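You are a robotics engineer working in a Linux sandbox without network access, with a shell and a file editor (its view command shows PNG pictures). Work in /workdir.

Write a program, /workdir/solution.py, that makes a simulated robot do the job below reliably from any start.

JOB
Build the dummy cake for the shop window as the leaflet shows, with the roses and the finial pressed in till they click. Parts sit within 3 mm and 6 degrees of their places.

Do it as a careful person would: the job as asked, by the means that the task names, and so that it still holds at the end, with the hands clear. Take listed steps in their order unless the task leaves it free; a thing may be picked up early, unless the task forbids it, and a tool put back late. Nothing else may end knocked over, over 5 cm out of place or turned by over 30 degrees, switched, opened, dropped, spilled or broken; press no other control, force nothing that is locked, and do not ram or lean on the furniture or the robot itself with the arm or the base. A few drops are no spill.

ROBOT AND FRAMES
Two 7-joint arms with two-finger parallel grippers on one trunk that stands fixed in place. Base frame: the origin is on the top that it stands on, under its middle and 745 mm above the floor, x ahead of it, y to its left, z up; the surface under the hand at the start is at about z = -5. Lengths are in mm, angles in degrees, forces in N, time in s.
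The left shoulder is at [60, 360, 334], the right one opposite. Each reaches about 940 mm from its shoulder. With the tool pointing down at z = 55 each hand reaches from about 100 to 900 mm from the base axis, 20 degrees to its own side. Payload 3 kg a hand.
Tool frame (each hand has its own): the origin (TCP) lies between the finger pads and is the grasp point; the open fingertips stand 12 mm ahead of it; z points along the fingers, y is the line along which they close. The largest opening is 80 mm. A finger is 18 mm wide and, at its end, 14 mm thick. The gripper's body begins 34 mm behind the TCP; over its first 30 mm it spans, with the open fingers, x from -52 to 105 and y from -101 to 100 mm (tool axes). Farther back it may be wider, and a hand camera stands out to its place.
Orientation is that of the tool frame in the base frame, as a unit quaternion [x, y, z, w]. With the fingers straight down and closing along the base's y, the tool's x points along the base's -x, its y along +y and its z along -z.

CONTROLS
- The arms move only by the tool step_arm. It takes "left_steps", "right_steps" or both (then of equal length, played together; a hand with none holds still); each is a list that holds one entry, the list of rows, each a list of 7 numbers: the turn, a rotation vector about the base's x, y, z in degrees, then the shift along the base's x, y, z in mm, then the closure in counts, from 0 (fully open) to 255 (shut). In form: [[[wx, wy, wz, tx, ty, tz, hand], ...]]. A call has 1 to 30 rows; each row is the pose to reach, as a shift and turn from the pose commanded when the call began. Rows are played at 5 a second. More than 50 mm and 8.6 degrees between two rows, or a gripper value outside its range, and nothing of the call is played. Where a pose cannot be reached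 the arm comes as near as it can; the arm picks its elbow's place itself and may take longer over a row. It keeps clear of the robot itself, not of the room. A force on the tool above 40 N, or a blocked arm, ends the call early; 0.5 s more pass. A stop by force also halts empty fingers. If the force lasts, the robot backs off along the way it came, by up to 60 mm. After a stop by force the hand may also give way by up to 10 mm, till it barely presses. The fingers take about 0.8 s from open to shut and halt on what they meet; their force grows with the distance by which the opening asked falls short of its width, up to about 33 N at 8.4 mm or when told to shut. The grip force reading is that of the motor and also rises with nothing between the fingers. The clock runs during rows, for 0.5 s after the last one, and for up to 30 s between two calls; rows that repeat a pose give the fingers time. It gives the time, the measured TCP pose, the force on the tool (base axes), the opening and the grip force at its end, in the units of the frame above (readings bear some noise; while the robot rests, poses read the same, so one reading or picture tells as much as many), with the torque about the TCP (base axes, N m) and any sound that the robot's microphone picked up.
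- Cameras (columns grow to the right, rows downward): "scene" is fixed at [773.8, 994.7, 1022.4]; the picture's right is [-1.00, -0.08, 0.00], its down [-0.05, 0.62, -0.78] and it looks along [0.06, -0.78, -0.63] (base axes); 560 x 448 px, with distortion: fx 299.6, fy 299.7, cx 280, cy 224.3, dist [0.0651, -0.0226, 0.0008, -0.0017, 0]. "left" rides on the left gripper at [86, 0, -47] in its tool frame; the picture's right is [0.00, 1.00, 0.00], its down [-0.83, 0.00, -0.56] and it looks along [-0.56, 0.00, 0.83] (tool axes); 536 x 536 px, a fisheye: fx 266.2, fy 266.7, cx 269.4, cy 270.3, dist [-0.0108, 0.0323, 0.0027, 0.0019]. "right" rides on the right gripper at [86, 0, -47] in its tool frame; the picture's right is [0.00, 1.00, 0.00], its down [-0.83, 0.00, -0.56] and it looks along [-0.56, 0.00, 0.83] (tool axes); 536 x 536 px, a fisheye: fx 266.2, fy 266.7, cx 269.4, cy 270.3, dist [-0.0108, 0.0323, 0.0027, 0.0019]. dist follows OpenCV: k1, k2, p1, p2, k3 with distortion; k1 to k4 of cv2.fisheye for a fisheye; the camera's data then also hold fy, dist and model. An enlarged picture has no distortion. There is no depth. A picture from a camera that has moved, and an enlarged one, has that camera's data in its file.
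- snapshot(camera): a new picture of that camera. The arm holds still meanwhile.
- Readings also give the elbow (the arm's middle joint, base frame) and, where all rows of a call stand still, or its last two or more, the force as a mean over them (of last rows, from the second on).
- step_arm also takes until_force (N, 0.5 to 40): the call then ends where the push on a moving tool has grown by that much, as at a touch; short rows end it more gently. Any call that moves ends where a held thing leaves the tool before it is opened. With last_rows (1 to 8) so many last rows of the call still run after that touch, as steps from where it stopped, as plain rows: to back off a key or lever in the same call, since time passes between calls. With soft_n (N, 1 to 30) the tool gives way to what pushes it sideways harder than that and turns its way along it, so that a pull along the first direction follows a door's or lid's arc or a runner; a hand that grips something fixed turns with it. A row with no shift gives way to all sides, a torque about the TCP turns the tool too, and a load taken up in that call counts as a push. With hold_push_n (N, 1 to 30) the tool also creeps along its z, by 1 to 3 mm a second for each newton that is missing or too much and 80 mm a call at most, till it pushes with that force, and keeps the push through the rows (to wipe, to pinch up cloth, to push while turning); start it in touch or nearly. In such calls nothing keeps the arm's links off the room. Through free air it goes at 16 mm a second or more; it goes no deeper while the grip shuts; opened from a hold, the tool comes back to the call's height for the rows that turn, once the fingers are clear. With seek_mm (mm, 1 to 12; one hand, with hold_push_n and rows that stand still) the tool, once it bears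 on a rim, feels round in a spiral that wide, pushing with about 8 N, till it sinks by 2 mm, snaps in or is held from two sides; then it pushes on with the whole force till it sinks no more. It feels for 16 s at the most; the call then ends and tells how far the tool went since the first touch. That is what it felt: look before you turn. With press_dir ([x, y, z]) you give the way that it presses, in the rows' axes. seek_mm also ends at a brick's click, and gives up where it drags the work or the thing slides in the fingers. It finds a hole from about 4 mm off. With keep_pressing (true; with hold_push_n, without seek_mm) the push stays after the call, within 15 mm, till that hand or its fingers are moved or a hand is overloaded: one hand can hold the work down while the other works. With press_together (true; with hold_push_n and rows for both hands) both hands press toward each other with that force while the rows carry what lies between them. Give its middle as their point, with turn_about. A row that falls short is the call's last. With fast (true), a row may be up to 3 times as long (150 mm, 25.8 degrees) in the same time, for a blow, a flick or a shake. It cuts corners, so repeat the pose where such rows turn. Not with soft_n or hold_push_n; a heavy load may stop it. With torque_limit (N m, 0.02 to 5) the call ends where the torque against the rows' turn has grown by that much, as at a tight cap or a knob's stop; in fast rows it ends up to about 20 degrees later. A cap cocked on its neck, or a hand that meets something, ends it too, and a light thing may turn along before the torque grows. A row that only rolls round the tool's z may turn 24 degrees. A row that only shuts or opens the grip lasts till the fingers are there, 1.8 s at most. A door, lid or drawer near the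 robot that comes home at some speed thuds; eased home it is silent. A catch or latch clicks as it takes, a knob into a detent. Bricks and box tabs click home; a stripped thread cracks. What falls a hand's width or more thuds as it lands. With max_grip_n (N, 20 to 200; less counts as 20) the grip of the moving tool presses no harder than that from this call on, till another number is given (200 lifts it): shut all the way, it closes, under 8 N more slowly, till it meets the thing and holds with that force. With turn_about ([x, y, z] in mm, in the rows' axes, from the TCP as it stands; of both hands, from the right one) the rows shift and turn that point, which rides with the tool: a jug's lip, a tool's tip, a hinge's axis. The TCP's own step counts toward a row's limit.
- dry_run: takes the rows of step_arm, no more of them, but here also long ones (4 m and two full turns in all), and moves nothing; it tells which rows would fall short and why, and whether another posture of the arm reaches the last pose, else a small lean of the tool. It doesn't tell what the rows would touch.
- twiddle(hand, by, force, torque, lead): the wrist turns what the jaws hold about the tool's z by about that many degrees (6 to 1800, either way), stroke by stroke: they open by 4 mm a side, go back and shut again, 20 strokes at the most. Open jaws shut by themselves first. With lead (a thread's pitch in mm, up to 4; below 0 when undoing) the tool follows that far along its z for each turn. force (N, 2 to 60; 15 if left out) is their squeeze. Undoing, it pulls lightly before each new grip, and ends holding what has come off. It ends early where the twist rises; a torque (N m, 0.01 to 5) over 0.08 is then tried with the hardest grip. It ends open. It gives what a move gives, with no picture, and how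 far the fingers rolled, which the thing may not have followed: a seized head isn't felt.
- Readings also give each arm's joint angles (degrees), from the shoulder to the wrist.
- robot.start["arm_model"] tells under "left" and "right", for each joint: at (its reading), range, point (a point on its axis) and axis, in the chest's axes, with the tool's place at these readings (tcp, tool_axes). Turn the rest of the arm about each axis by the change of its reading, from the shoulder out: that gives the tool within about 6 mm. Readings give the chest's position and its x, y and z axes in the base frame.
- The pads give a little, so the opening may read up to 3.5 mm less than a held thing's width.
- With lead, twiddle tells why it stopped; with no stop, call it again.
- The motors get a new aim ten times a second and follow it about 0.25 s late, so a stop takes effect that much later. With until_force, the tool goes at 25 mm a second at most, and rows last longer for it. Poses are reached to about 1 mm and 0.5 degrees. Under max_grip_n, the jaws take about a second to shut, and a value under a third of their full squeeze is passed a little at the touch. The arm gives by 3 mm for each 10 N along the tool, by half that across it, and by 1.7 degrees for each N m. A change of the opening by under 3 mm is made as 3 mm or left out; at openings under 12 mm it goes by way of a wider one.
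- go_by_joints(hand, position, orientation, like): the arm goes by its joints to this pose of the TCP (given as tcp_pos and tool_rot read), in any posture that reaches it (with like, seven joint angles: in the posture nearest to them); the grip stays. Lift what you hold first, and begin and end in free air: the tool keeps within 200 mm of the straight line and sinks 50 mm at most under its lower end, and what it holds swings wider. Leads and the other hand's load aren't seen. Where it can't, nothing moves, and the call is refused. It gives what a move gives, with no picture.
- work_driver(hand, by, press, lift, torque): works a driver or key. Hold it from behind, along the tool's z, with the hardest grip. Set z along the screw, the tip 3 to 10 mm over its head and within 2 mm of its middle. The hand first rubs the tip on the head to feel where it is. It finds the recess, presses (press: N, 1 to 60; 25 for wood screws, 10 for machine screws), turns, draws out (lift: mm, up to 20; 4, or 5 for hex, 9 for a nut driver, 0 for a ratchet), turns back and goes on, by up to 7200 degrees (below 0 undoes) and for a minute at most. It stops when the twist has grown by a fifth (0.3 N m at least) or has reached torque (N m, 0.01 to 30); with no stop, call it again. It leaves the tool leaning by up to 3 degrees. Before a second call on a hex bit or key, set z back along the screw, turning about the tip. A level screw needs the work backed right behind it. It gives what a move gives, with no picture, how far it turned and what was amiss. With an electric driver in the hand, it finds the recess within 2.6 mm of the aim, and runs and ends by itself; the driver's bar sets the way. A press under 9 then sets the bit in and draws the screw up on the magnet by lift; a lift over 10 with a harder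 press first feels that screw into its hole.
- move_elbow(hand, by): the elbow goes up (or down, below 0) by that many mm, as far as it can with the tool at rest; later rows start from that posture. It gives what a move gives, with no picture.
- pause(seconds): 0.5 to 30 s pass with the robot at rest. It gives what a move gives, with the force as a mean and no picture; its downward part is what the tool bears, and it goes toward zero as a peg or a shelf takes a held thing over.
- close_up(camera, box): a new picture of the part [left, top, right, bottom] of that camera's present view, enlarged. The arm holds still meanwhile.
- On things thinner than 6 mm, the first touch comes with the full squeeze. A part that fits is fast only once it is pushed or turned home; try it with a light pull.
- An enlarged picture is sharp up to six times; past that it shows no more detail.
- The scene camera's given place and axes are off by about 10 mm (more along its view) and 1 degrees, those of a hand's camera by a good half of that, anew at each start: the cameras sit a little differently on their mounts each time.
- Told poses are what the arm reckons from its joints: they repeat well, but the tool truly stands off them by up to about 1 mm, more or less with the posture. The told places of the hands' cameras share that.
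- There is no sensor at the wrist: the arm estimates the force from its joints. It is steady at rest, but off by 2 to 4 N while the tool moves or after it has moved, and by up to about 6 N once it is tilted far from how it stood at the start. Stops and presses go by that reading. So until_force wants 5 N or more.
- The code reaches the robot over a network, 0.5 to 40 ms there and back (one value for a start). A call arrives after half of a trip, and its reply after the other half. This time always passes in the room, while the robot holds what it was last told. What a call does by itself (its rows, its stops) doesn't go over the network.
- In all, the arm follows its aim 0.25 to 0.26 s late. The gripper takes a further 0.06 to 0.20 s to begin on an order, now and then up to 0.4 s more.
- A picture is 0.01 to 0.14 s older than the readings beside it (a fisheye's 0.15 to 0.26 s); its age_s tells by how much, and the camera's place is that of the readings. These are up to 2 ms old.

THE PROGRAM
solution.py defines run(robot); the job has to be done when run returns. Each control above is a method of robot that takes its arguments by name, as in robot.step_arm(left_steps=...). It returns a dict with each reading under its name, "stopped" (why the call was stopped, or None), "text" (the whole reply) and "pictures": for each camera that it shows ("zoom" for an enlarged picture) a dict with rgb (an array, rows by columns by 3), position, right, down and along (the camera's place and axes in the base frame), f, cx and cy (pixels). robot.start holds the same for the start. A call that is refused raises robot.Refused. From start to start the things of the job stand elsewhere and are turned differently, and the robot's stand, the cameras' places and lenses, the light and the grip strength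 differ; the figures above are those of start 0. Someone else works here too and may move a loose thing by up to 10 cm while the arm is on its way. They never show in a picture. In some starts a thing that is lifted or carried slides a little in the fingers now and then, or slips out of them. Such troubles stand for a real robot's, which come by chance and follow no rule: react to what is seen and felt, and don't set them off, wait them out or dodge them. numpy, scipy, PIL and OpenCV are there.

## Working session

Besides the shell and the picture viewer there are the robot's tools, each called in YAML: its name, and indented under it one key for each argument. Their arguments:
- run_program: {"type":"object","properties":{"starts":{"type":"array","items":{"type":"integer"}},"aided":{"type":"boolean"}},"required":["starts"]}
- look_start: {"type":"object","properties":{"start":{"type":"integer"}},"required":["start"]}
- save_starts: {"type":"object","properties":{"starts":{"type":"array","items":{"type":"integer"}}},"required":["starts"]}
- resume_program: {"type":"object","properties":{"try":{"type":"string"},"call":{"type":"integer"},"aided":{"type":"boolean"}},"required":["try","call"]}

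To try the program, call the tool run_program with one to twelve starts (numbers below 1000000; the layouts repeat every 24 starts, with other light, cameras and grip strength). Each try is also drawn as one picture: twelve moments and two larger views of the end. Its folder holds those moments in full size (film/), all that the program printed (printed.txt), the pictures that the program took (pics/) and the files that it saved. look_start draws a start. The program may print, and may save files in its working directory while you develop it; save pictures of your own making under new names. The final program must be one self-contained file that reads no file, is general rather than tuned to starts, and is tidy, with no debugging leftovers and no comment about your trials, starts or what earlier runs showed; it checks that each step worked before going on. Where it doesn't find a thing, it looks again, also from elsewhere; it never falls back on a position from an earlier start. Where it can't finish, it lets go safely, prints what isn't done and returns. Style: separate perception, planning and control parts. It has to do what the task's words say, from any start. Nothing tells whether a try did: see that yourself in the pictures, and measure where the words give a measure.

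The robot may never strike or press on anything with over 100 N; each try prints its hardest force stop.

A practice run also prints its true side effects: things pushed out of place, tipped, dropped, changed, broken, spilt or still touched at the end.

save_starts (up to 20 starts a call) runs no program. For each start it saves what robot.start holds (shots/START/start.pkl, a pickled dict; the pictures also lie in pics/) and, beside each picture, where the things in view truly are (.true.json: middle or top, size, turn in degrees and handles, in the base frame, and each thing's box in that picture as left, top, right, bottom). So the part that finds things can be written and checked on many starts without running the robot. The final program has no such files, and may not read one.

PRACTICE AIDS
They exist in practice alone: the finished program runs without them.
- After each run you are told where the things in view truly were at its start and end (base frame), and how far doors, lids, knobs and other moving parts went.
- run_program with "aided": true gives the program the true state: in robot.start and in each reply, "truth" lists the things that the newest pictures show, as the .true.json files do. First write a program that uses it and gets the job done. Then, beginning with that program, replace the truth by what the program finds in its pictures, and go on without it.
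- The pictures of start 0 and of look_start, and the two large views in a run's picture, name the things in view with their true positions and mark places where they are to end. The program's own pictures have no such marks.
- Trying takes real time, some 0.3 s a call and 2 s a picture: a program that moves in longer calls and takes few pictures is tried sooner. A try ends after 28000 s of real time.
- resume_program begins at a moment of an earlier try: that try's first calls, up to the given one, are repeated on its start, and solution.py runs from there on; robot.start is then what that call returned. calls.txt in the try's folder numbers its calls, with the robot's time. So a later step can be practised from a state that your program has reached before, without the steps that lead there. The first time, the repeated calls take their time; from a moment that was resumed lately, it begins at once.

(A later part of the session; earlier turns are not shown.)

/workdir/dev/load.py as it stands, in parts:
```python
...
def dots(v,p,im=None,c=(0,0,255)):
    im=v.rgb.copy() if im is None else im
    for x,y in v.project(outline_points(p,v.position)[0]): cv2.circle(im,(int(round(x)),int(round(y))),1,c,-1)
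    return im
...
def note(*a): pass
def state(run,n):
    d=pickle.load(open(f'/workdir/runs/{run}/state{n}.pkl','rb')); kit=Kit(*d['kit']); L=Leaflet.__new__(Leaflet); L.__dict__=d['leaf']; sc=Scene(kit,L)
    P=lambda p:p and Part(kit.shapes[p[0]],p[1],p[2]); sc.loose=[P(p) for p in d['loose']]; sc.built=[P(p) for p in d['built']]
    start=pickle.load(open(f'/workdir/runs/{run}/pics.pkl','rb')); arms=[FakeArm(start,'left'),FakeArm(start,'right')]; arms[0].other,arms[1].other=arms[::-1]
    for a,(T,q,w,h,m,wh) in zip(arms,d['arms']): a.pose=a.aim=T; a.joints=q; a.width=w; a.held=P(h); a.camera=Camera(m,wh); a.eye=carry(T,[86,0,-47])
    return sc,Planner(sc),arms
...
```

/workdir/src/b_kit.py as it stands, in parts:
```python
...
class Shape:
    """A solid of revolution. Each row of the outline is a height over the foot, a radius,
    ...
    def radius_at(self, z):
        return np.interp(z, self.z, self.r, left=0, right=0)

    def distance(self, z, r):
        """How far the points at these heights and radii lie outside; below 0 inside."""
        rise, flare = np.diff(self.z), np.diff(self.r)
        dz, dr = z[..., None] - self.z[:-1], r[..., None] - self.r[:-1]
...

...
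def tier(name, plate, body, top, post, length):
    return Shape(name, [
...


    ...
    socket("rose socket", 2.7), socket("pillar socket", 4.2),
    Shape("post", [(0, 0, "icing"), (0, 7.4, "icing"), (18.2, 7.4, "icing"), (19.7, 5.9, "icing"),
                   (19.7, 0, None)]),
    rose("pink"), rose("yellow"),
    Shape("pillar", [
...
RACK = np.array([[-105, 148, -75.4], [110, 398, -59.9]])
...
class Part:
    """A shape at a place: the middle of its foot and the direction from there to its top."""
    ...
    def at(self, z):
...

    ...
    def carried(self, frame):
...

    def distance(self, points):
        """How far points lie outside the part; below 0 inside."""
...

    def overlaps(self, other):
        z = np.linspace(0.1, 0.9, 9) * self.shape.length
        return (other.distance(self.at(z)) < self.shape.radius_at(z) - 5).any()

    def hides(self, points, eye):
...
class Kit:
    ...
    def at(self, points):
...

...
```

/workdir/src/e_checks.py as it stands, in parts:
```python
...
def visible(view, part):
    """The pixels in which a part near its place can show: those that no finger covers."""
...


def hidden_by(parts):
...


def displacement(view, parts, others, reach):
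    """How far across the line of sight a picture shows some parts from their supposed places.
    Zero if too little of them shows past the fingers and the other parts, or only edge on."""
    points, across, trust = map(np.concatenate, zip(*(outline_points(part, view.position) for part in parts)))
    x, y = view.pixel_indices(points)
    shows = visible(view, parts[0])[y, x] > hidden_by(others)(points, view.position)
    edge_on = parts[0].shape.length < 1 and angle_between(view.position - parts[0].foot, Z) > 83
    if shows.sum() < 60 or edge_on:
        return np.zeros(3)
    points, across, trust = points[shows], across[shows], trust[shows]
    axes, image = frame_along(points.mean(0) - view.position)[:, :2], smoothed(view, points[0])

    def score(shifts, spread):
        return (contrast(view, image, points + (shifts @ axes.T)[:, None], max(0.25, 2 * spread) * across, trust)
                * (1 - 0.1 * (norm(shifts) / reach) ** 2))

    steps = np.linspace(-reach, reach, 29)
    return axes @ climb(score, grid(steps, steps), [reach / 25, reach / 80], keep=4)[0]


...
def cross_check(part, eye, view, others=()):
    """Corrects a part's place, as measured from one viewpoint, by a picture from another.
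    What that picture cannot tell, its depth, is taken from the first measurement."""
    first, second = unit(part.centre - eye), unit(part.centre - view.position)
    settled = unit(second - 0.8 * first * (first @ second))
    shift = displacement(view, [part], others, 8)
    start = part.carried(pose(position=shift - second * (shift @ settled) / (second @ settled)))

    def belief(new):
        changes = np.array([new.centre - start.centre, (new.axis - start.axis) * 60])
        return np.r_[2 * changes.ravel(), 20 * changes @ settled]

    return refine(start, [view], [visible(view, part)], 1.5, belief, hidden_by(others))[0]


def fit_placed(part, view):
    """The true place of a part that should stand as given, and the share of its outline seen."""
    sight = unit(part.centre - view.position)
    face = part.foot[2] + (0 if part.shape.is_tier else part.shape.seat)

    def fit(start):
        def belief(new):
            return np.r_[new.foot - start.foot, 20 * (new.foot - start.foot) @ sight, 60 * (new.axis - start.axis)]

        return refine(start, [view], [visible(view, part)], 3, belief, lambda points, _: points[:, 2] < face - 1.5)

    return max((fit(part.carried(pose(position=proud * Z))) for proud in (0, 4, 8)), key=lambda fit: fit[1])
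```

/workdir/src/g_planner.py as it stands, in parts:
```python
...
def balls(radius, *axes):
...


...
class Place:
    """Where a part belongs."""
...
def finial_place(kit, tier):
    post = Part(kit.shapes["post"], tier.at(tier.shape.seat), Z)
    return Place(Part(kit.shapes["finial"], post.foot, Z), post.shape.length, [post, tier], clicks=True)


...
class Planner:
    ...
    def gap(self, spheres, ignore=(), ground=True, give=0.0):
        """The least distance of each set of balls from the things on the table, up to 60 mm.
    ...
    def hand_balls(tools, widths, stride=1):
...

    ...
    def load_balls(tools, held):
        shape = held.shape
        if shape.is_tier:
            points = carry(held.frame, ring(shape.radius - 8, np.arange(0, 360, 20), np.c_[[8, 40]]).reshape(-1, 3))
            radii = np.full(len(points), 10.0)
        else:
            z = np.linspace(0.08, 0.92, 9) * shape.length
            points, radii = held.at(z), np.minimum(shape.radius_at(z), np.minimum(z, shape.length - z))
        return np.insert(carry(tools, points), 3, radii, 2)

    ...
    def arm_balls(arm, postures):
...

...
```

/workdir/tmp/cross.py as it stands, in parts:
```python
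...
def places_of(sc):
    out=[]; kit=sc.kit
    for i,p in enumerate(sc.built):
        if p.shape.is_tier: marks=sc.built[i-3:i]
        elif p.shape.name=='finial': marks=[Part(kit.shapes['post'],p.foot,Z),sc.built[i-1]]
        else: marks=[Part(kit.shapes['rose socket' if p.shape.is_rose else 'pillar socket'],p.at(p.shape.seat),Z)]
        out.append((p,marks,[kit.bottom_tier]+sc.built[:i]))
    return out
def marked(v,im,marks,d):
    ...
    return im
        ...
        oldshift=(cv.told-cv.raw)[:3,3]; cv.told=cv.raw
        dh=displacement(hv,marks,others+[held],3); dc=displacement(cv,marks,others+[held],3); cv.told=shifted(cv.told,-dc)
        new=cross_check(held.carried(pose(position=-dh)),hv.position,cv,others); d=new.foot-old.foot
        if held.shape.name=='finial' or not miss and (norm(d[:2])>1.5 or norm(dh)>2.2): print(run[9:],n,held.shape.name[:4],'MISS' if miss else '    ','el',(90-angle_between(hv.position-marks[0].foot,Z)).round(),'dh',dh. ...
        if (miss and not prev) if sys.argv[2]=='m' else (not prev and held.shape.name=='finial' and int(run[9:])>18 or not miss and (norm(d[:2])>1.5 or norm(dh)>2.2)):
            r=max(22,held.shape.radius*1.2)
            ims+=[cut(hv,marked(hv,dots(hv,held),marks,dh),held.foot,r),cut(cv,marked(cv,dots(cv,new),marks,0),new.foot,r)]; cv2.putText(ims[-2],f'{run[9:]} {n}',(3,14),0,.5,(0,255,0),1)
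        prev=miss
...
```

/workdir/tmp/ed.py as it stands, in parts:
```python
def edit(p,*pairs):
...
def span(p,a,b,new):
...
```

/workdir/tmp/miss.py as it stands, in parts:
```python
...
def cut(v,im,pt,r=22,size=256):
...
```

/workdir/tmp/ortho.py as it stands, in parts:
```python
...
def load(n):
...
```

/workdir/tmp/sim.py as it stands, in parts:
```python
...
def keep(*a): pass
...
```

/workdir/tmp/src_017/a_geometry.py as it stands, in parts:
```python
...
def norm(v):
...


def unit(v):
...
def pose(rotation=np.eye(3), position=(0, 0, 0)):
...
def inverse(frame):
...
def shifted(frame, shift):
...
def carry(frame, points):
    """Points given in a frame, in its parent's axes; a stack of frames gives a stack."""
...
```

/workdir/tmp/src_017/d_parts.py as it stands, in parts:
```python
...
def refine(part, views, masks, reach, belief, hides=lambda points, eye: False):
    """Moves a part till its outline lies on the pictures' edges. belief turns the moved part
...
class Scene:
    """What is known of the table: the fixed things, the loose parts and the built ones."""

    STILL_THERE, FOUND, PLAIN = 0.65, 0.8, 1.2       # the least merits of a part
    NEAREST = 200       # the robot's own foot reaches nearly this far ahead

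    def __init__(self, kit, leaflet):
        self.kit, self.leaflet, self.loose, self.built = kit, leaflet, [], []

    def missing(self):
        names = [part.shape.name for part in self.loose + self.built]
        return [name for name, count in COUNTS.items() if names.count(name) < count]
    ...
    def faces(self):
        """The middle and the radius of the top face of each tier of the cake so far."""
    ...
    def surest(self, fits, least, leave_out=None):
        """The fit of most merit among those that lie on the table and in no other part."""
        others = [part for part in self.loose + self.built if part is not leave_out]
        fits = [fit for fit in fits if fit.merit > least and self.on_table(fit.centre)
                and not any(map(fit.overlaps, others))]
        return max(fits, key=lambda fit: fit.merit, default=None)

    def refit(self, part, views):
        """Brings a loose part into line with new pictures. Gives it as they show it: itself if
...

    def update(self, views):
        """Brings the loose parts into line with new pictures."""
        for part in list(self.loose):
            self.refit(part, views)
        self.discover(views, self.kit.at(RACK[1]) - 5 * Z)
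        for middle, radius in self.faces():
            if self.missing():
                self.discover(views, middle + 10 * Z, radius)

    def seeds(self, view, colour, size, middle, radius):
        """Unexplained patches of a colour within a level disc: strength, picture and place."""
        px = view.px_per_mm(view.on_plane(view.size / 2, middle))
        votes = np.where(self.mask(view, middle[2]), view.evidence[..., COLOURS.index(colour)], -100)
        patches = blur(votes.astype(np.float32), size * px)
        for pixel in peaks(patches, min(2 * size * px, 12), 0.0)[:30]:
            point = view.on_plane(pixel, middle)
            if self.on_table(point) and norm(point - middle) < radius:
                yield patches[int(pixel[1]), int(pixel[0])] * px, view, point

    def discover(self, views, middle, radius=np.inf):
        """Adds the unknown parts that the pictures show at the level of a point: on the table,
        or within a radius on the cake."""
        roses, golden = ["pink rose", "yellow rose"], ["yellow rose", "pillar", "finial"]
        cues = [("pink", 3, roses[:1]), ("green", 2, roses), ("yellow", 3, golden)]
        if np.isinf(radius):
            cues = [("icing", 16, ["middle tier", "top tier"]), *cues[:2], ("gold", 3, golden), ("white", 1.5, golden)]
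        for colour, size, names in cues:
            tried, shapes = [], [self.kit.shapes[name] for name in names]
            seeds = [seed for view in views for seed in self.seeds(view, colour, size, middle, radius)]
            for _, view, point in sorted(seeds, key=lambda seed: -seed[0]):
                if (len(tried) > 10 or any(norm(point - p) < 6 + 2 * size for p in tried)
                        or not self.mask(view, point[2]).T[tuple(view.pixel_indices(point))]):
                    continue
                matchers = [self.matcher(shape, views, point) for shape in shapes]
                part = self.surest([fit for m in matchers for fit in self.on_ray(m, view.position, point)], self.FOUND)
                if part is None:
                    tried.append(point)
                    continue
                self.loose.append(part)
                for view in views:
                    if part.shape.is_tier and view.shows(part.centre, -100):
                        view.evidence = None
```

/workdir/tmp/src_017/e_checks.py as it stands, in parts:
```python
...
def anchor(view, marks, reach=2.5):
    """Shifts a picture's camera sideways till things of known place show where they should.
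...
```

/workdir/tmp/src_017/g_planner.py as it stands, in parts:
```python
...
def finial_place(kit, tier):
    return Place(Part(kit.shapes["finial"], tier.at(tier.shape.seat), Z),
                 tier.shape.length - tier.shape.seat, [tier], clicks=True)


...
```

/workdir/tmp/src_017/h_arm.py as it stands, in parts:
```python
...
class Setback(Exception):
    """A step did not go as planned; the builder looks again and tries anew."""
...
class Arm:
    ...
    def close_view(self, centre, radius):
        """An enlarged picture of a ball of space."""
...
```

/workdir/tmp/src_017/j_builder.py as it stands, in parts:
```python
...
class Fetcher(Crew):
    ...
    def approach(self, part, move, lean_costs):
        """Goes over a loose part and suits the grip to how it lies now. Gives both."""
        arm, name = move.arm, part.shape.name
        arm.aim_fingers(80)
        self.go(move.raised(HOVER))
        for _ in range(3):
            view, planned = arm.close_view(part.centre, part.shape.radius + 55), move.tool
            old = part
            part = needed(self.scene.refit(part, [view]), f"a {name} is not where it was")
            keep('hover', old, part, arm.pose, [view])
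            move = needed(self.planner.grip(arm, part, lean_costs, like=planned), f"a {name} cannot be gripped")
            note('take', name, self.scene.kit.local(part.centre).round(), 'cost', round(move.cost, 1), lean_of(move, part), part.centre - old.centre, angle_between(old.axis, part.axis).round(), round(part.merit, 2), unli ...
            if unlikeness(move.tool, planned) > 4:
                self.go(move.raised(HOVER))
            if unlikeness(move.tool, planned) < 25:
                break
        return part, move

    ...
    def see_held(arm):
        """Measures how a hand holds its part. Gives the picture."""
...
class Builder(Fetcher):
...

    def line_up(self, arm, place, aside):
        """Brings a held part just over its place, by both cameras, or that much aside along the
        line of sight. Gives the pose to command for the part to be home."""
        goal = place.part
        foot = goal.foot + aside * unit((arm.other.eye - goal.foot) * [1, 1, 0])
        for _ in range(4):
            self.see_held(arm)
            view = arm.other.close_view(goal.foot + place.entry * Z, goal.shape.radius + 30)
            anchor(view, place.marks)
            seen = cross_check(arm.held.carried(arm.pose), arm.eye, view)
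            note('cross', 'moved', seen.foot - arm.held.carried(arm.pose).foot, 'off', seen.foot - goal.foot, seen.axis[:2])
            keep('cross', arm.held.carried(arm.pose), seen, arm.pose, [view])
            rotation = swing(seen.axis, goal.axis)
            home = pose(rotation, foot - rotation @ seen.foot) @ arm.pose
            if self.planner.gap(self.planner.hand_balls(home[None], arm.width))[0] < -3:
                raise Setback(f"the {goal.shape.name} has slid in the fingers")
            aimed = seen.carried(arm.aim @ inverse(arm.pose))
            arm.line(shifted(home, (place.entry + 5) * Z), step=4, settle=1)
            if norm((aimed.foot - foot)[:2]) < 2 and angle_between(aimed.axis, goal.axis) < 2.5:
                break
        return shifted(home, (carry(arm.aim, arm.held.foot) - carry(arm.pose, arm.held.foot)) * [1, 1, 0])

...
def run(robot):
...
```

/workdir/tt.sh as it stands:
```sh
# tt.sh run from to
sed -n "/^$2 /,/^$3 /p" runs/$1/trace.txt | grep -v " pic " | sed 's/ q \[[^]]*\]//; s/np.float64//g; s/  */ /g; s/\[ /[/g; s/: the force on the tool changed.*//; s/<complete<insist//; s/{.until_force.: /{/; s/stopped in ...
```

View /workdir/tmp/a.png

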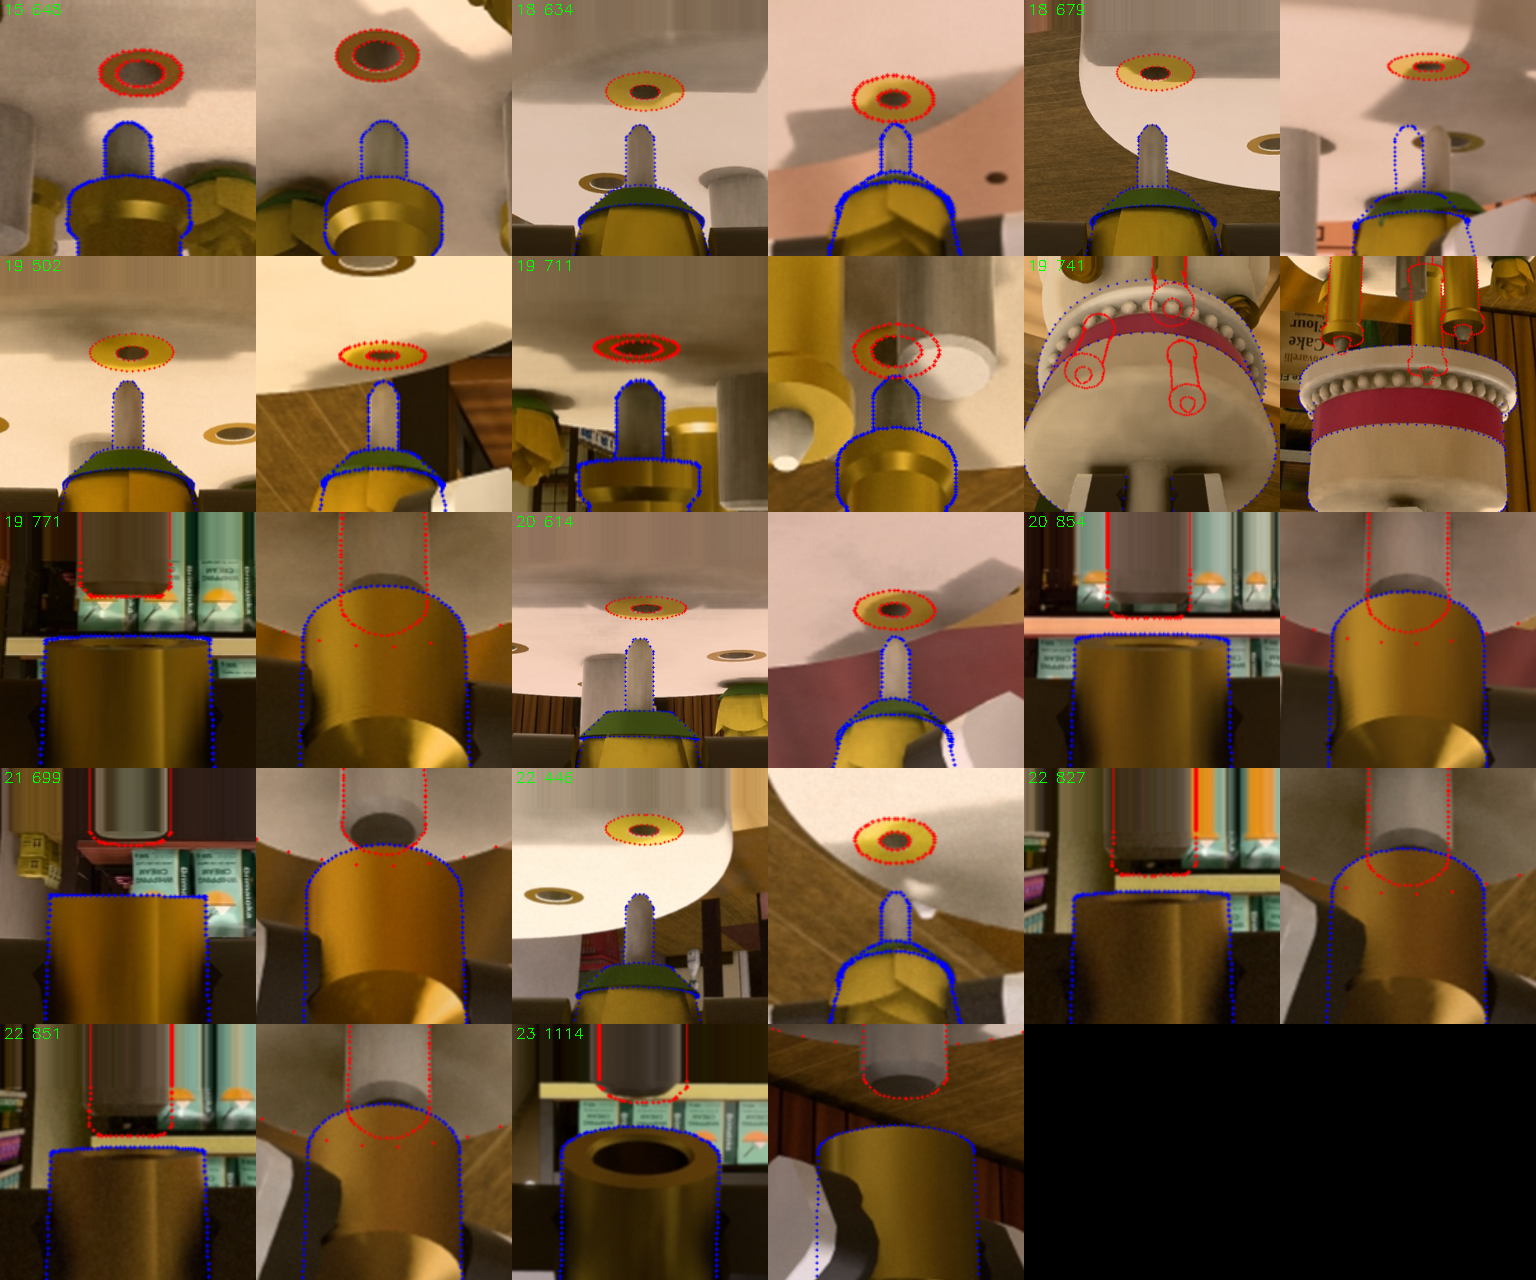

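```bash
cd /workdir && python3 - <<'E'
exec(open('tmp/ed.py').read())
edit('src/b_kit.py',('''    Shape("post", [(0, 0, "icing"), (0, 7.4, "icing"), (18.2, 7.4, "icing"), (19.7, 5.9, "icing"),
                   (19.7, 0, None)]),
''',''))
edit('src/g_planner.py',('''    post = Part(kit.shapes["post"], tier.at(tier.shape.seat), Z)
    return Place(Part(kit.shapes["finial"], post.foot, Z), post.shape.length, [post, tier], clicks=True)''','''    return Place(Part(kit.shapes["finial"], tier.at(tier.shape.seat), Z),
                 tier.shape.length - tier.shape.seat, [tier], clicks=True)'''))
span('src/e_checks.py','    settled = unit','def fit_placed','''    settled, mask = unit(second - 0.9 * first * (first @ second)), visible(view, part)

    def fit(depth):
        start = part.carried(pose(position=depth * first))

        def belief(new):
            changes = np.array([new.centre - start.centre, (new.axis - start.axis) * 60])
            return np.r_[2 * changes.ravel(), 20 * changes @ settled]

        seen, share = refine(start, [view], [mask], 2.5, belief, hidden_by(others))
        return seen, share - 0.006 * norm(seen.foot - part.foot)

    return max(map(fit, np.arange(-7.5, 8, 2.5)), key=lambda fit: fit[1])[0]


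''')
edit('src/e_checks.py',('def displacement(view, parts, others, reach):','def displacement(view, parts, others, reach=3.0):'))
edit('tmp/cross.py',("marks=[Part(kit.shapes['post'],p.foot,Z),sc.built[i-1]]","marks=[sc.built[i-1]]"),
("if held.shape.name=='finial' or not miss and (norm(d[:2])>1.5 or norm(dh)>2.2):","if norm(d[:2])>(3 if miss else 1.5):"),("(not prev and held.shape.name=='finial' and int(run[9:])>18 or not miss and (norm(d[:2])>1.5 or norm(dh)>2.2))","norm(d[:2])>2.5"),
("dh=displacement(hv,marks,others+[held],3)","dh=displacement(hv,marks,others+[held],3)*(not held.shape.is_tier)"),
("ims+=[cut(hv,marked(hv,dots(hv,held),marks,dh),held.foot,r),cut(","ims+=[cut("),("ims[-2]","ims[-1]"))
E
time python3 tmp/cross.py 017 g | sed 's/  */ /g' | awk '{print $1,$2,$3,$4,$(NF-3),$(NF-2),$(NF-1),$NF}'
```

```text
14 493 yell MISS [-5.4 -0.5 0.8] 5.4
14 508 yell MISS [-5.1 -0.3 2.2] 5.1
14 520 yell MISS [-5.2 -0.6 0.4] 5.3
14 532 yell MISS [-5.3 -0.4 1.3] 5.4
14 718 pill MISS [-1.2 8.2 4.2] 8.3
14 824 fini el 1.3 -2.8 -1.9] 3.1
16 89 pink MISS [3.4 5.2 0.6] 6.2
17 635 pill el 0.3 -1.8 1.1] 1.8
19 502 yell el [-0.6 -1.9 0.6] 2.0
19 711 pill el [-1.4 1.6 1.4] 2.2
20 515 yell MISS [-1.8 -5.4 -3.9] 5.7
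20 524 yell MISS [-0.3 -6.4 -3.6] 6.4
20 539 yell MISS [-0.7 -6.7 -3.5] 6.7
20 545 yell MISS [-1.8 -5.9 -3.9] 6.2
20 587 yell MISS [-4.4 2.2 0.3] 4.9
20 599 yell MISS [-4.5 1.7 -0.2] 4.8
20 614 yell el [-0.5 -1.4 0.7] 1.5
22 78 pink el [-1.5 -1.7 1.3] 2.3
22 446 yell el [-1.5 -2.2 1.5] 2.7
22 691 pill MISS [-4.7 6.5 -0.1] 8.0
22 709 pill MISS [-4.4 7.1 1.1] 8.4
22 718 pill MISS [-5.5 7.4 0.2] 9.2
23 309 pink el [-0.8 -1.7 1.2] 1.9
23 816 yell MISS [-4.9 -5.3 0.1] 7.2
23 1008 pill el 0.5 -2.3 1.4] 2.4
real	3m12.863s
user	3m12.302s
sys	0m0.741s
```

View /workdir/tmp/a.png

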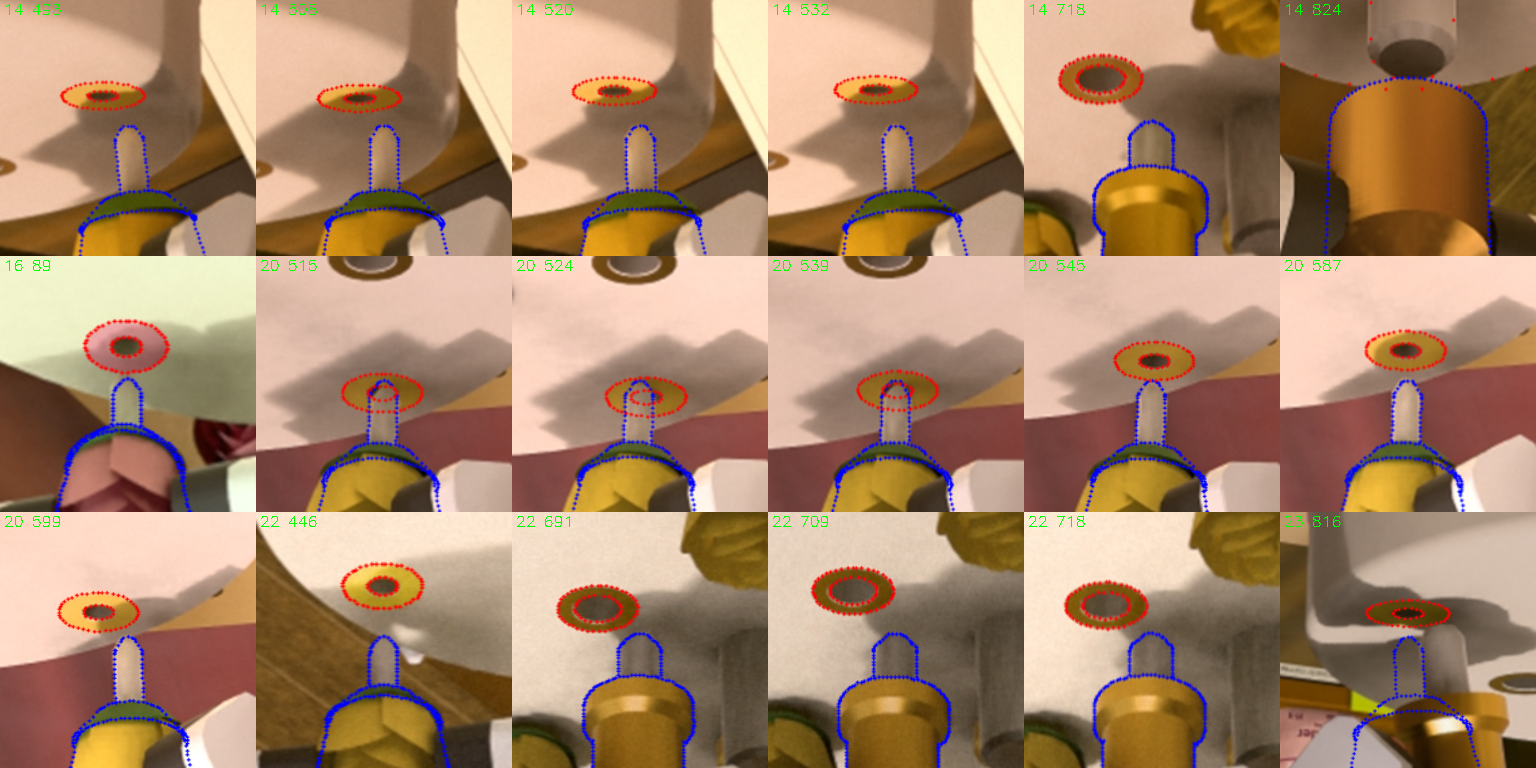

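```bash
cd /workdir && python3 - <<'E'
exec(open('tmp/ed.py').read())
edit('src/e_checks.py',('unit(second - 0.9 * first','unit(second - 0.85 * first'),
('''visible(view, part)

    def fit(depth):
        start = part.carried(pose(position=depth * first))
''','''visible(view, part)
    unsettled = first - second * (first @ settled) / (second @ settled)

    def fit(depth):
        start = part.carried(pose(position=depth * unsettled))
'''),('''    return max(map(fit, np.arange(-7.5, 8, 2.5)), key=lambda fit: fit[1])[0]''','''    return max(map(fit, np.arange(-7.5, 8, 2.5)), key=lambda result: result[1])[0]'''))
edit('src/b_kit.py',('''    def overlaps(self, other):
        z = np.linspace(0.1, 0.9, 9) * self.shape.length
        return (other.distance(self.at(z)) < self.shape.radius_at(z) - 5).any()
''','''    def balls(self):
        """The centres and radii of a row of balls that lie inside the part."""
        z = np.linspace(0.08, 0.92, 9) * self.shape.length
        return self.at(z), np.min([self.shape.radius_at(z), z, self.shape.length - z], axis=0)

    def overlaps(self, other):
        centres, radii = self.balls()
        return (other.distance(centres) < radii - 5).any()
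'''))
edit('src/g_planner.py',('''            z = np.linspace(0.08, 0.92, 9) * shape.length
            points, radii = held.at(z), np.minimum(shape.radius_at(z), np.minimum(z, shape.length - z))
''','''            points, radii = held.balls()
'''))
edit('src/d_parts.py',('STILL_THERE, FOUND, PLAIN = 0.65, 0.8, 1.2  ','STILL_THERE, FOUND, SURE, PLAIN = 0.65, 0.8, 1.1, 1.2  '),
('''others = [part for part in self.loose + self.built if part is not leave_out]''','''others = [part for part in [self.kit.bottom_tier] + self.loose + self.built if part is not leave_out]'''))
span('src/d_parts.py','    def update(self','    def seeds','''    def update(self, views):
        """Brings the loose parts into line with new pictures. Of each kind, only as many are
        believed as the kit has: those that show most plainly."""
        for part in list(self.loose):
            self.refit(part, views)
        faint = self.set_faint_aside() + self.discover(views, self.kit.at(RACK[1]) - 5 * Z)
        for middle, radius in self.faces():
            if self.missing():
                faint += self.discover(views, middle + 10 * Z, radius)
        candidates, self.loose = self.loose + faint, []
        for part in sorted(candidates, key=lambda part: -part.merit):
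            if part.shape.name in self.missing() and not (part in faint and any(map(part.overlaps, self.loose))):
                self.loose.append(part)

    def set_faint_aside(self):
        """Takes out the small parts that showed only faintly, so that they hide no better fit."""
        faint = [part for part in self.loose if part.merit < self.SURE and not part.shape.is_tier]
        self.loose = [part for part in self.loose if part not in faint]
        return faint

''')
edit('src/d_parts.py',('''        or within a radius on the cake."""
        roses, golden = ["pink rose", "yellow rose"], ["yellow rose", "pillar", "finial"]
''','''        or within a radius on the cake. Those that show only faintly are given back instead."""
        faint, roses, golden = [], ["pink rose", "yellow rose"], ["yellow rose", "pillar", "finial"]
'''),('''                        view.evidence = None
''','''                        view.evidence = None
            faint += self.set_faint_aside()
        return faint
'''))
edit('src/j_builder.py',('''        goal = place.part
        foot = goal.foot + aside * unit((arm.other.eye - goal.foot) * [1, 1, 0])
        for _ in range(4):
            self.see_held(arm)
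            view = arm.other.close_view(goal.foot + place.entry * Z, goal.shape.radius + 30)
            anchor(view, place.marks)
            seen = cross_check(arm.held.carried(arm.pose), arm.eye, view)
            note('cross', 'moved', seen.foot - arm.held.carried(arm.pose).foot, 'off', seen.foot - goal.foot, seen.axis[:2])
            keep('cross', arm.held.carried(arm.pose), seen, arm.pose, [view])
''','''        goal = place.part
        foot = goal.foot + aside * unit((arm.other.eye - goal.foot) * [1, 1, 0])
        for _ in range(4):
            seen = self.locate_held(arm, place)
'''),('''    def line_up(self''','''    def locate_held(self, arm, place):
        """Where a held part is, by both cameras. Each measures from the marks next to the
        part's place, which takes the arms' own errors out."""
        self.see_held(arm)
        goal, mark, held = place.part, place.marks[0], arm.held.carried(arm.pose)
        cake = [self.scene.kit.bottom_tier] + self.scene.built
        if not goal.shape.is_tier:
            view = arm.close_view(mark.centre, mark.shape.radius + 12)
            held = held.carried(pose(position=-displacement(view, place.marks, cake + [held])))
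            keep('mark', mark, mark.carried(pose(position=arm.held.carried(arm.pose).foot - held.foot)), arm.pose, [view])
        view = arm.other.close_view(goal.foot + place.entry * Z, goal.shape.radius + 30)
        view.told = shifted(view.told, -displacement(view, place.marks, cake + [held]))
        seen = cross_check(held, arm.eye, view, cake)
        note('cross', 'own', held.foot - arm.held.carried(arm.pose).foot, 'moved', seen.foot - held.foot, 'off', seen.foot - goal.foot, seen.axis[:2])
        keep('cross', held, seen, arm.pose, [view])
        return seen

    def line_up(self'''),
('''            keep('hover', old, part, arm.pose, [view])
''','''            keep('hover', old, part, arm.pose, [view])
            if part.merit < 0.95 - 0.06 * self.attempt:
                raise Setback(f"what was taken for a {name} may be something else")
'''))
E
bash tmp/detall.sh | grep -v "^     p"; sh tt.sh 017_start19 238 248 200; sh tt.sh 017_start20 444 462;  sh tt.sh 017_start18 344 349
```

```text
0 t41 min [1.08 1.12 1.17 1.18] err [1.1 0.6 0.6 1.5] missing [] extra [(yel, 1.36), (fin, 1.34)]
1 t32 min [1.15 1.16 1.22 1.24] err [0.4 0.6 0.6 1.7] missing [] extra [(fin, 1.41), (yel, 1.34)]
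2 t31 min [1.14 1.14 1.16 1.18] err [0.5 0.6 1.2 1.5] missing [] extra [(fin, 1.23), (yel, 1.1)]
3 t46 min [1.02 1.2  1.22 1.22] err [0.6 0.7 1.3 2.5] missing [] extra [(fin, 1.38), (yel, 1.31)]
4 t53 min [0.96 1.16 1.19 1.19] err [0.5 0.3 0.5 1.2] missing [] extra [(fin, 1.31), (yel, 1.21)]
5 t59 min [0.85 1.14 1.15 1.15] err [1.  0.9 1.2 2. ] missing [] extra [(fin, 1.37), (yel, 1.26)]
6 t31 min [1.15 1.2  1.21 1.23] err [0.4 0.9 0.8 1.1] missing [] extra [(fin, 1.43), (yel, 1.27)]
7 t51 min [1.05 1.06 1.06 1.1 ] err [0.8 0.8 0.9 1.9] missing [] extra [(fin, 1.36), (yel, 1.24)]
8 t34 min [1.17 1.19 1.19 1.22] err [0.8 0.4 0.7 1.3] missing [] extra [(fin, 1.3), (yel, 1.23)]
9 t33 min [1.09 1.1  1.11 1.17] err [0.6 0.7 0.8 1.1] missing [] extra [(fin, 1.36), (yel, 1.24)]
10 t41 min [0.84 0.99 1.14 1.17] err [0.4 0.4 0.8 1. ] missing [] extra [(fin, 1.46), (yel, 1.3)]
11 t48 min [1.19 1.19 1.2  1.24] err [0.6 0.4 0.8 2. ] missing [] extra [(fin, 1.4), (yel, 1.32)]
12 t32 min [1.12 1.14 1.17 1.19] err [0.6 0.7 0.6 2.5] missing [] extra [(fin, 1.36), (yel, 1.27)]
13 t45 min [0.96 1.06 1.09 1.14] err [0.6 0.6 0.8 2.2] missing [] extra [(fin, 1.37), (yel, 1.27)]
14 t30 min [1.12 1.14 1.15 1.17] err [0.6 0.5 0.6 1.6] missing [] extra [(yel, 1.36), (fin, 1.23)]
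15 t45 min [0.98 1.12 1.12 1.16] err [1.9 0.8 2.1 3.1] missing [] extra [(fin, 1.41), (yel, 1.18)]
     yellow rose [512, 456, 9.0] [1.9, 1.1, -2.8] 90 -7 1.31
16 t61 min [0.91 0.97 1.   1.  ] err [1.9 0.5 1.  1.8] missing [] extra [(fin, 1.32), (yel, 1.02)]
17 t38 min [1.16 1.2  1.21 1.23] err [0.4 0.7 0.6 1.3] missing [] extra [(fin, 1.43), (yel, 1.34)]
18 t66 min [0.85 0.99 1.05 1.06] err [0.4 0.8 0.6 0.8] missing [] extra [(yel, 1.29), (fin, 1.24)]
19 t58 min [1.08 1.1  1.13 1.15] err [0.4 0.5 1.1 1.4] missing [] extra [(fin, 1.35), (yel, 1.34)]
20 t31 min [1.04 1.1  1.11 1.18] err [0.7 0.5 0.8 1.4] missing [] extra [(yel, 1.31), (fin, 1.24)]
21 t51 min [1.1  1.14 1.18 1.21] err [0.7 0.6 0.6 2.1] missing [] extra [(fin, 1.42), (yel, 1.25)]
22 t46 min [1.04 1.05 1.07 1.12] err [0.4 0.6 0.7 1.9] missing [] extra [(yel, 1.21), (fin, 1.16)]
23 t64 min [0.88 0.91 0.94 0.98] err [1.8 1.  1.7 5.1] missing [] extra [(fin, 1.37), (yel, 1.32)]
     yellow rose [704, 62, 19.0] [6, 2, 2.2] 61 -18 1.13
238 476.3 l sweep<go<park<tidy_up<fetch [420.3, 529.6, 380.1] F [2.1, 1.0, 0.4] w 79.6 
239 477.6 l restore<go<park<tidy_up<fetch [420.5, 529.5, 380.1] F [2.2, -0.4, 0.0] w 79.6 
240 485.0 r sweep<go<approach<fetch [575.4, 135.6, 135.5] F [0.4, 2.4, -0.1] w 79.7 
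241 486.1 r sweep<go<approach<fetch [553.5, 155.2, 118.8] F [0.2, 1.3, 0.3] w 79.7 
242 487.5 r restore<go<approach<fetch [553.7, 155.3, 117.9] F [1.0, 1.4, 0.7] w 79.7 
 # take pink rose [-64. 324. -49.] cost 3.1 (60, 0) [-0.62 -0.41 -0.28] 1.0 1.33 1.0
244 489.0 r line<take<fetch [553.4, 154.5, 117.7] F [1.1, 1.9, 0.8] w 31.5 
245 490.0 r line<dive<take<fetch [553.5, 154.5, 112.2] F [0.7, 1.5, 0.4] w 31.5 ['the right wrist leant on something, up to 13 N', 'stop 2 (right hand): the arm was blocked; the commanded pose is now 
 # SETBACK stop 2 (right hand): the arm was blocked; the commanded pose is now the measured one
246 491.1 r line<back_out<empty_hands<tidy_up<insist [553.2, 154.2, 118.0] F [0.0, 1.4, -0.7] w 31.5 
247 497.6 r sweep<go<park<look_round<tidy_up<insist [434.4, -530.8, 376.4] F [1.3, 0.7, 1.0] w 31.5 
248 498.5 r sweep<go<park<look_round<tidy_up<insist [420.3, -529.3, 379.9] F [1.1, 1.0, -0.2] w 31.5 
444 838.6 l restore<go<approach<fetch [420.6, 430.9, 87.7] F [-0.6, -0.8, -2.4] w 80.0 
 # take yellow rose [-164. 409. -79.] cost 6.1 (30, 0) [0.06 -0.1 -0.17] 1.0 1.37 1.0
446 840.2 l line<take<fetch [421.4, 430.8, 87.7] F [-1.0, -0.9, -2.5] w 30.6 
447 841.5 l line<dive<take<fetch [421.3, 430.9, 47.5] F [-0.1, -1.0, -0.8] w 30.6 
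448 844.9 l feel<take<fetch {8} [421.1, 431.7, 17.2] F [0.0, -1.5, -1.4] w 30.6 ["stop 14 (left hand)
 # SETBACK the fingers met something over a yellow rose
449 847.5 l line<back_out<empty_hands<tidy_up<insist [421.2, 430.9, 88.4] F [-0.2, -1.0, -2.0] w 30.6 
450 849.5 l sweep<go<look_round<tidy_up<insist [526.0, 329.1, 193.1] F [0.0, 0.4, -1.6] w 30.6 
451 850.8 l fingers<open_wide<look_round<tidy_up<insist [526.0, 329.2, 193.0] F [-0.1, 0.3, -1.6] w 80.0 
453 852.6 l sweep<go<look_round<tidy_up<insist [471.9, 490.9, 223.1] F [-0.6, 0.0, -1.2] w 80.0 
 # looked [-164. 410. -79.] 7 []
455 863.0 l sweep<go<park<tidy_up<insist [419.6, 529.2, 380.1] F [-0.5, 0.1, -1.2] w 80.0 
456 867.3 l sweep<go<approach<fetch [420.2, 430.2, 89.6] F [0.1, -0.8, -0.7] w 80.0 
 # take yellow rose [-164. 409. -79.] cost 8.1 (30, 0) [0.55 -0.2 -0.25] 1.0 1.35 1.0
458 868.9 l line<take<fetch [421.0, 430.1, 89.5] F [-0.2, -0.5, 0.7] w 30.2 
459 870.2 l line<dive<take<fetch [421.2, 430.1, 48.8] F [-1.7, 0.0, -1.0] w 30.2 
460 873.6 l feel<take<fetch {8} [421.0, 430.7, 18.6] F [-2.4, -1.5, 0.8] w 30.2 ["stop 14 (left hand)
 # SETBACK the fingers met something over a yellow rose
461 876.1 l line<back_out<empty_hands<tidy_up<insist [421.1, 430.0, 89.2] F [-0.3, -0.7, -3.0] w 30.2 
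462 878.1 l sweep<go<look_round<tidy_up<insist [525.2, 328.1, 193.3] F [-0.2, -0.2, -1.4] w 30.2 
 # take pink rose [-152. 152. -73.] cost 20.1 (-103, -1) [-0.56 0.07 -0.83] 4.0 1.35 8.0
345 962.5 l sweep<go<approach<fetch [423.0, 60.2, 81.3] F [-0.6, 1.8, 2.6] w 80.1 
346 964.2 l line<take<fetch [422.9, 60.2, 81.2] F [-0.5, 1.9, 2.7] w 30.5 
347 965.7 l line<dive<take<fetch [423.4, 59.9, 40.8] F [-0.5, 1.3, 1.6] w 30.5 
348 968.4 l feel<take<fetch {8} [423.9, 60.1, 21.2] F [0.1, 2.4, 2.6] w 30.5 ["stop 11 (left hand)
 # SETBACK the fingers met something over a pink rose
349 970.5 l line<back_out<empty_hands<tidy_up<insist [423.1, 60.2, 80.8] F [0.8, 1.9, 2.0] w 30.5 
```

```bash
cd /workdir && grep -h -o "the [a-z ]* leant on[^']*" runs/01[2-9]_*/trace.txt | sort | uniq -c; grep -c "leant" runs/01[2-9]_*/trace.txt | grep -v ":0"; sed -n '1,/^class Place/p' src/g_planner.py; cat src/f_chain.py; cat > tmp/lean.py <<'E'
exec(open('/workdir/dev/load.py').read())
sc,pl,arms=state(sys.argv[1],int(sys.argv[2])); a=arms[sys.argv[3]=='r']
print(a.joints,a.pose, sc.kit.centre, sc.leaflet.frame, sc.leaflet.half_width)
B=pl.arm_balls(a,a.joints)[0]
for b in B: print(b,pl.gap(b[None,None]),carry(inverse(sc.leaflet.frame),b[:3]))
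H=pl.hand_balls(a.pose[None],a.width)[0]; g=pl.gap(H[:,None]); k=g.argmin(); print('hand',g[k],carry(inverse(a.pose),H[k,:3]))
E
python3 tmp/lean.py 017_start19 245 r
```

```text
      1 the left wrist leant on something, up to 26 N
      1 the right wrist leant on something, up to 12 N
      1 the right wrist leant on something, up to 13 N
      1 the right wrist leant on something, up to 16 N
runs/017_start15/trace.txt:1
runs/017_start19/trace.txt:2
runs/017_start21/trace.txt:1
# ======================================================================================
# Planning: free space, grips and routes
# ======================================================================================

def balls(radius, *axes):
    return grid(*axes, [radius])


# The hand as balls (x, y, z, radius) in the tool's frame; a finger's y counts from its pad.
FINGER = np.vstack([balls(0, np.linspace(-8.8, 8.8, 5), [0, 7, 14], [12.4]),
                    balls(0, [-8.8, 0, 8.8], [0, 14], [3, -6]),
                    balls(5, [-5.5, 5.5], [15], [-16]), balls(5, [-5.5, 5.5], [5, 21.5], [-29])])
BODY = np.vstack([balls(12, [-10, 10], np.linspace(-90, 90, 13), [-46]),
                  balls(27, [0], np.linspace(-78, 78, 6), [-75]),
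                  balls(12, [-42, -27], [-30, -10, 10, 30], [-54]),
                  balls(17, [-37], [-25, 0, 25], [-82]),
                  balls(17, [93], [0], [-58]), balls(12, [42, 66], [0], [-64]),
                  balls(54, [0], [0], [-125, -170]), balls(26, [0], [-72, 72], [-135])])
PAD_MIDDLE = 3.0 * Z
HOVER = 75.0        # from this height over a grip the fingers clear every loose part
RETREAT = 45.0      # from this height over a part's place, the part or the open fingers are clear
RELEASE = 24.0      # the fingers open by this much to let go, so that nothing clings to a pad

# Where the pads can take a part: heights over its foot, and its thickness there. It is put
# in its place by the first; the others serve to fetch it.
GRIP_PLACES = {"pink rose": [(28.5, 22.4), (24.5, 22.4), (4, 5)],
               "yellow rose": [(28.5, 22.4), (24.5, 22.4), (4, 5)],
               "pillar": [(45, 15.8), (39, 15.8), (29, 15.8), (17, 19.3), (60, 19.3)],
               "finial": [(17, 27.2), (14, 27.2), (41.5, 25.4)],
               "middle tier": [(69, 15.6)], "top tier": [(59.6, 14.8)]}

# A grip's lean is the angle from the tool's x, where the camera is, to the gripped part's
# foot. With these leans the camera sees the foot, and the hand can stand the part upright.
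SETTING_LEANS = [30, 40, 45, 50, 55, 60, 65, 75, 90]


@dataclass(eq=False)
class Move:
    """A pose for an arm's tool, with the posture and the opening that go with it."""
    arm: object
    tool: np.ndarray
    posture: np.ndarray
    width: float = 80.0
    cost: float = 0.0

    def raised(self, height):
        tool = shifted(self.tool, height * Z)
        return replace(self, tool=tool, posture=self.arm.chain.converge(tool[None], self.posture[None])[0][0])


@dataclass(eq=False)
class Place:
# ======================================================================================
# Planning: the arms' kinematics
# ======================================================================================

class Chain:
    """Forward and inverse kinematics of one arm, for many postures at once."""

    MARGINS = np.array([[15, 15], [15, 15], [15, 15], [32, 9], [15, 15], [15, 15], [16, 16]])

    def __init__(self, model, chest):
        self.at, self.chest = np.array(model["at"]), chest
        self.points, self.axes = np.array(model["point"]), unit(model["axis"])
        self.tool = pose(Rotation.from_matrix(np.transpose(model["tool_axes"])).as_matrix(),
                         model["tcp"])
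        self.low, self.high = (np.array(model["range"]) + self.MARGINS * [1, -1]).T
        self.shoulder = carry(chest, self.points[0])

    def forward(self, joints):
        """For rows of joint angles: the tool's poses, the joints' places and their axes."""
        angles = np.radians(np.atleast_2d(joints) - self.at)[..., None, None]
        rotation = np.tile(self.chest[:3, :3], (len(angles), 1, 1))
        origin, places, axes = self.chest[:3, 3], [], []
        for i, (point, axis) in enumerate(zip(self.points, self.axes)):
            places.append(rotation @ point + origin)
            axes.append(rotation @ axis)
            k = np.cross(np.eye(3), axis)
            rotation = rotation @ (np.eye(3) + np.sin(angles[:, i]) * k
                                   + (1 - np.cos(angles[:, i])) * (k @ k))
            origin = places[-1] - rotation @ point
        return pose(rotation, origin) @ self.tool, np.stack(places, 1), np.stack(axes, 1)

    def plain_posture(self, goals):
        """First guesses: the elbow up, the arm and the wrist turned toward each goal."""
        joints = np.tile([0.0, 20, 0, 115, 0, 50, 0], (len(goals), 1))
        joints[:, 0] = heading(goals[:, :3, 3] - 150 * goals[:, :3, 2] - self.shoulder) * self.axes[0, 2]
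        tools, _, axes = self.forward(joints)
        rest = np.swapaxes(tools[:, :3, :3], 1, 2) @ goals[:, :3, :3]
        roll = np.degrees(np.arctan2(rest[:, 1, 0] - rest[:, 0, 1], rest[:, 0, 0] + rest[:, 1, 1]))
        joints[:, 6] = roll * np.sign(axes[0, 6] @ tools[0, :3, 2])
        return joints

    def converge(self, goals, joints):
        """Newton's method with the upper arm's twist held. Also gives a cost for each posture,
        which is infinite where the goal is missed or a joint comes too near its end."""
        joints, free = joints.copy(), [0, 1, 3, 4, 5, 6]
        for _ in range(16):
            tools, places, axes = self.forward(joints)
            twist = turn_vector(goals[:, :3, :3] @ np.swapaxes(tools[:, :3, :3], 1, 2))
            error = np.hstack([(goals - tools)[:, :3, 3] / 300, np.radians(twist)])
            if norm(error).max() < 1e-4:
                break
            rates = np.concatenate([np.cross(axes, tools[:, None, :3, 3] - places) / 300, axes], 2)[:, free]
            normal = rates @ np.swapaxes(rates, 1, 2) + 1e-3 * np.eye(6)
            step = np.linalg.solve(normal, rates @ error[..., None])[..., 0]
            joints[:, free] += np.degrees(step / np.maximum(1, abs(step).max(1) / 0.45)[:, None])
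        middle = (self.low + self.high) / 2
        joints = (joints - middle + 180) % 360 - 180 + middle
        spare = np.minimum(joints - self.low, self.high - joints).min(1)
        cost = abs(joints[:, 2]) / 20 + np.maximum(0, 1 - spare / 12)
        return joints, np.where((norm(error) < 3e-3) & (spare > 0), cost, np.inf)

    def lifted(self, joints, level):
        """The posture with the tool raised to a level: straight up, or else from the shoulder."""
        tool = self.forward(joints)[0]
        rise = max(0, level - tool[0, 2, 3])
        raised, cost = self.converge(shifted(tool, rise * Z), joints[None])
        if np.isfinite(cost[0]):
            return raised[0]
        return joints - np.eye(7)[1] * np.degrees(rise / norm(tool[0, :3, 3] - self.shoulder))

    def solve(self, goals):
        """The most comfortable posture for each goal, and its cost."""
        goals = np.reshape(goals, (-1, 4, 4))
        seeds = self.plain_posture(goals)
        joints, cost = self.converge(goals, seeds)
        for twist in (30, -30):
            todo = np.nonzero(np.isinf(cost))[0]
            if len(todo):
                joints[todo], cost[todo] = self.converge(
                    goals[todo], seeds[todo] + twist * np.array([-0.7, 0, 1, 0, 0, 0, 0]))
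        return joints, cost


[  45.    38.4    2.4  103.5 -134.8   28.1  -31.8] [[  0.45   0.42   0.79 553.5 ]
 [  0.21  -0.91   0.37 154.5 ]
 [  0.87   0.    -0.5  112.2 ]
 [  0.     0.     0.     1.  ]] [ 599.31 -173.49   88.22] [[   0.85    0.21   -0.49  399.72]
 [  -0.18    0.98    0.1  -172.97]
 [   0.5     0.      0.87    1.53]
 [   0.      0.      0.      1.  ]] 208.4857347493908
[ 242.12 -173.02  530.49  100.  ] [60.] [131.03 -33.06 535.14]
[ 292.53 -116.79  467.74  100.  ] [47.28] [132.15  32.48 462.04]
[342.94 -60.57 404.99  90.  ] [41.26] [133.26  98.02 388.94]
[393.35  -4.34 342.24  85.  ] [47.38] [134.38 163.55 315.83]
[443.76  51.88 279.49  70.  ] [60.] [135.49 229.09 242.73]
[452.46  -9.8  247.55  60.  ] [60.] [138.08 170.6  204.36]
[435.06 113.56 311.43  60.  ] [60.] [132.91 287.58 281.1 ]
[474.4  117.39 161.31  65.  ] [59.13] [ 90.47 299.56 132.26]
hand 28.01132529225255 [  -0.   -0. -170.]
```

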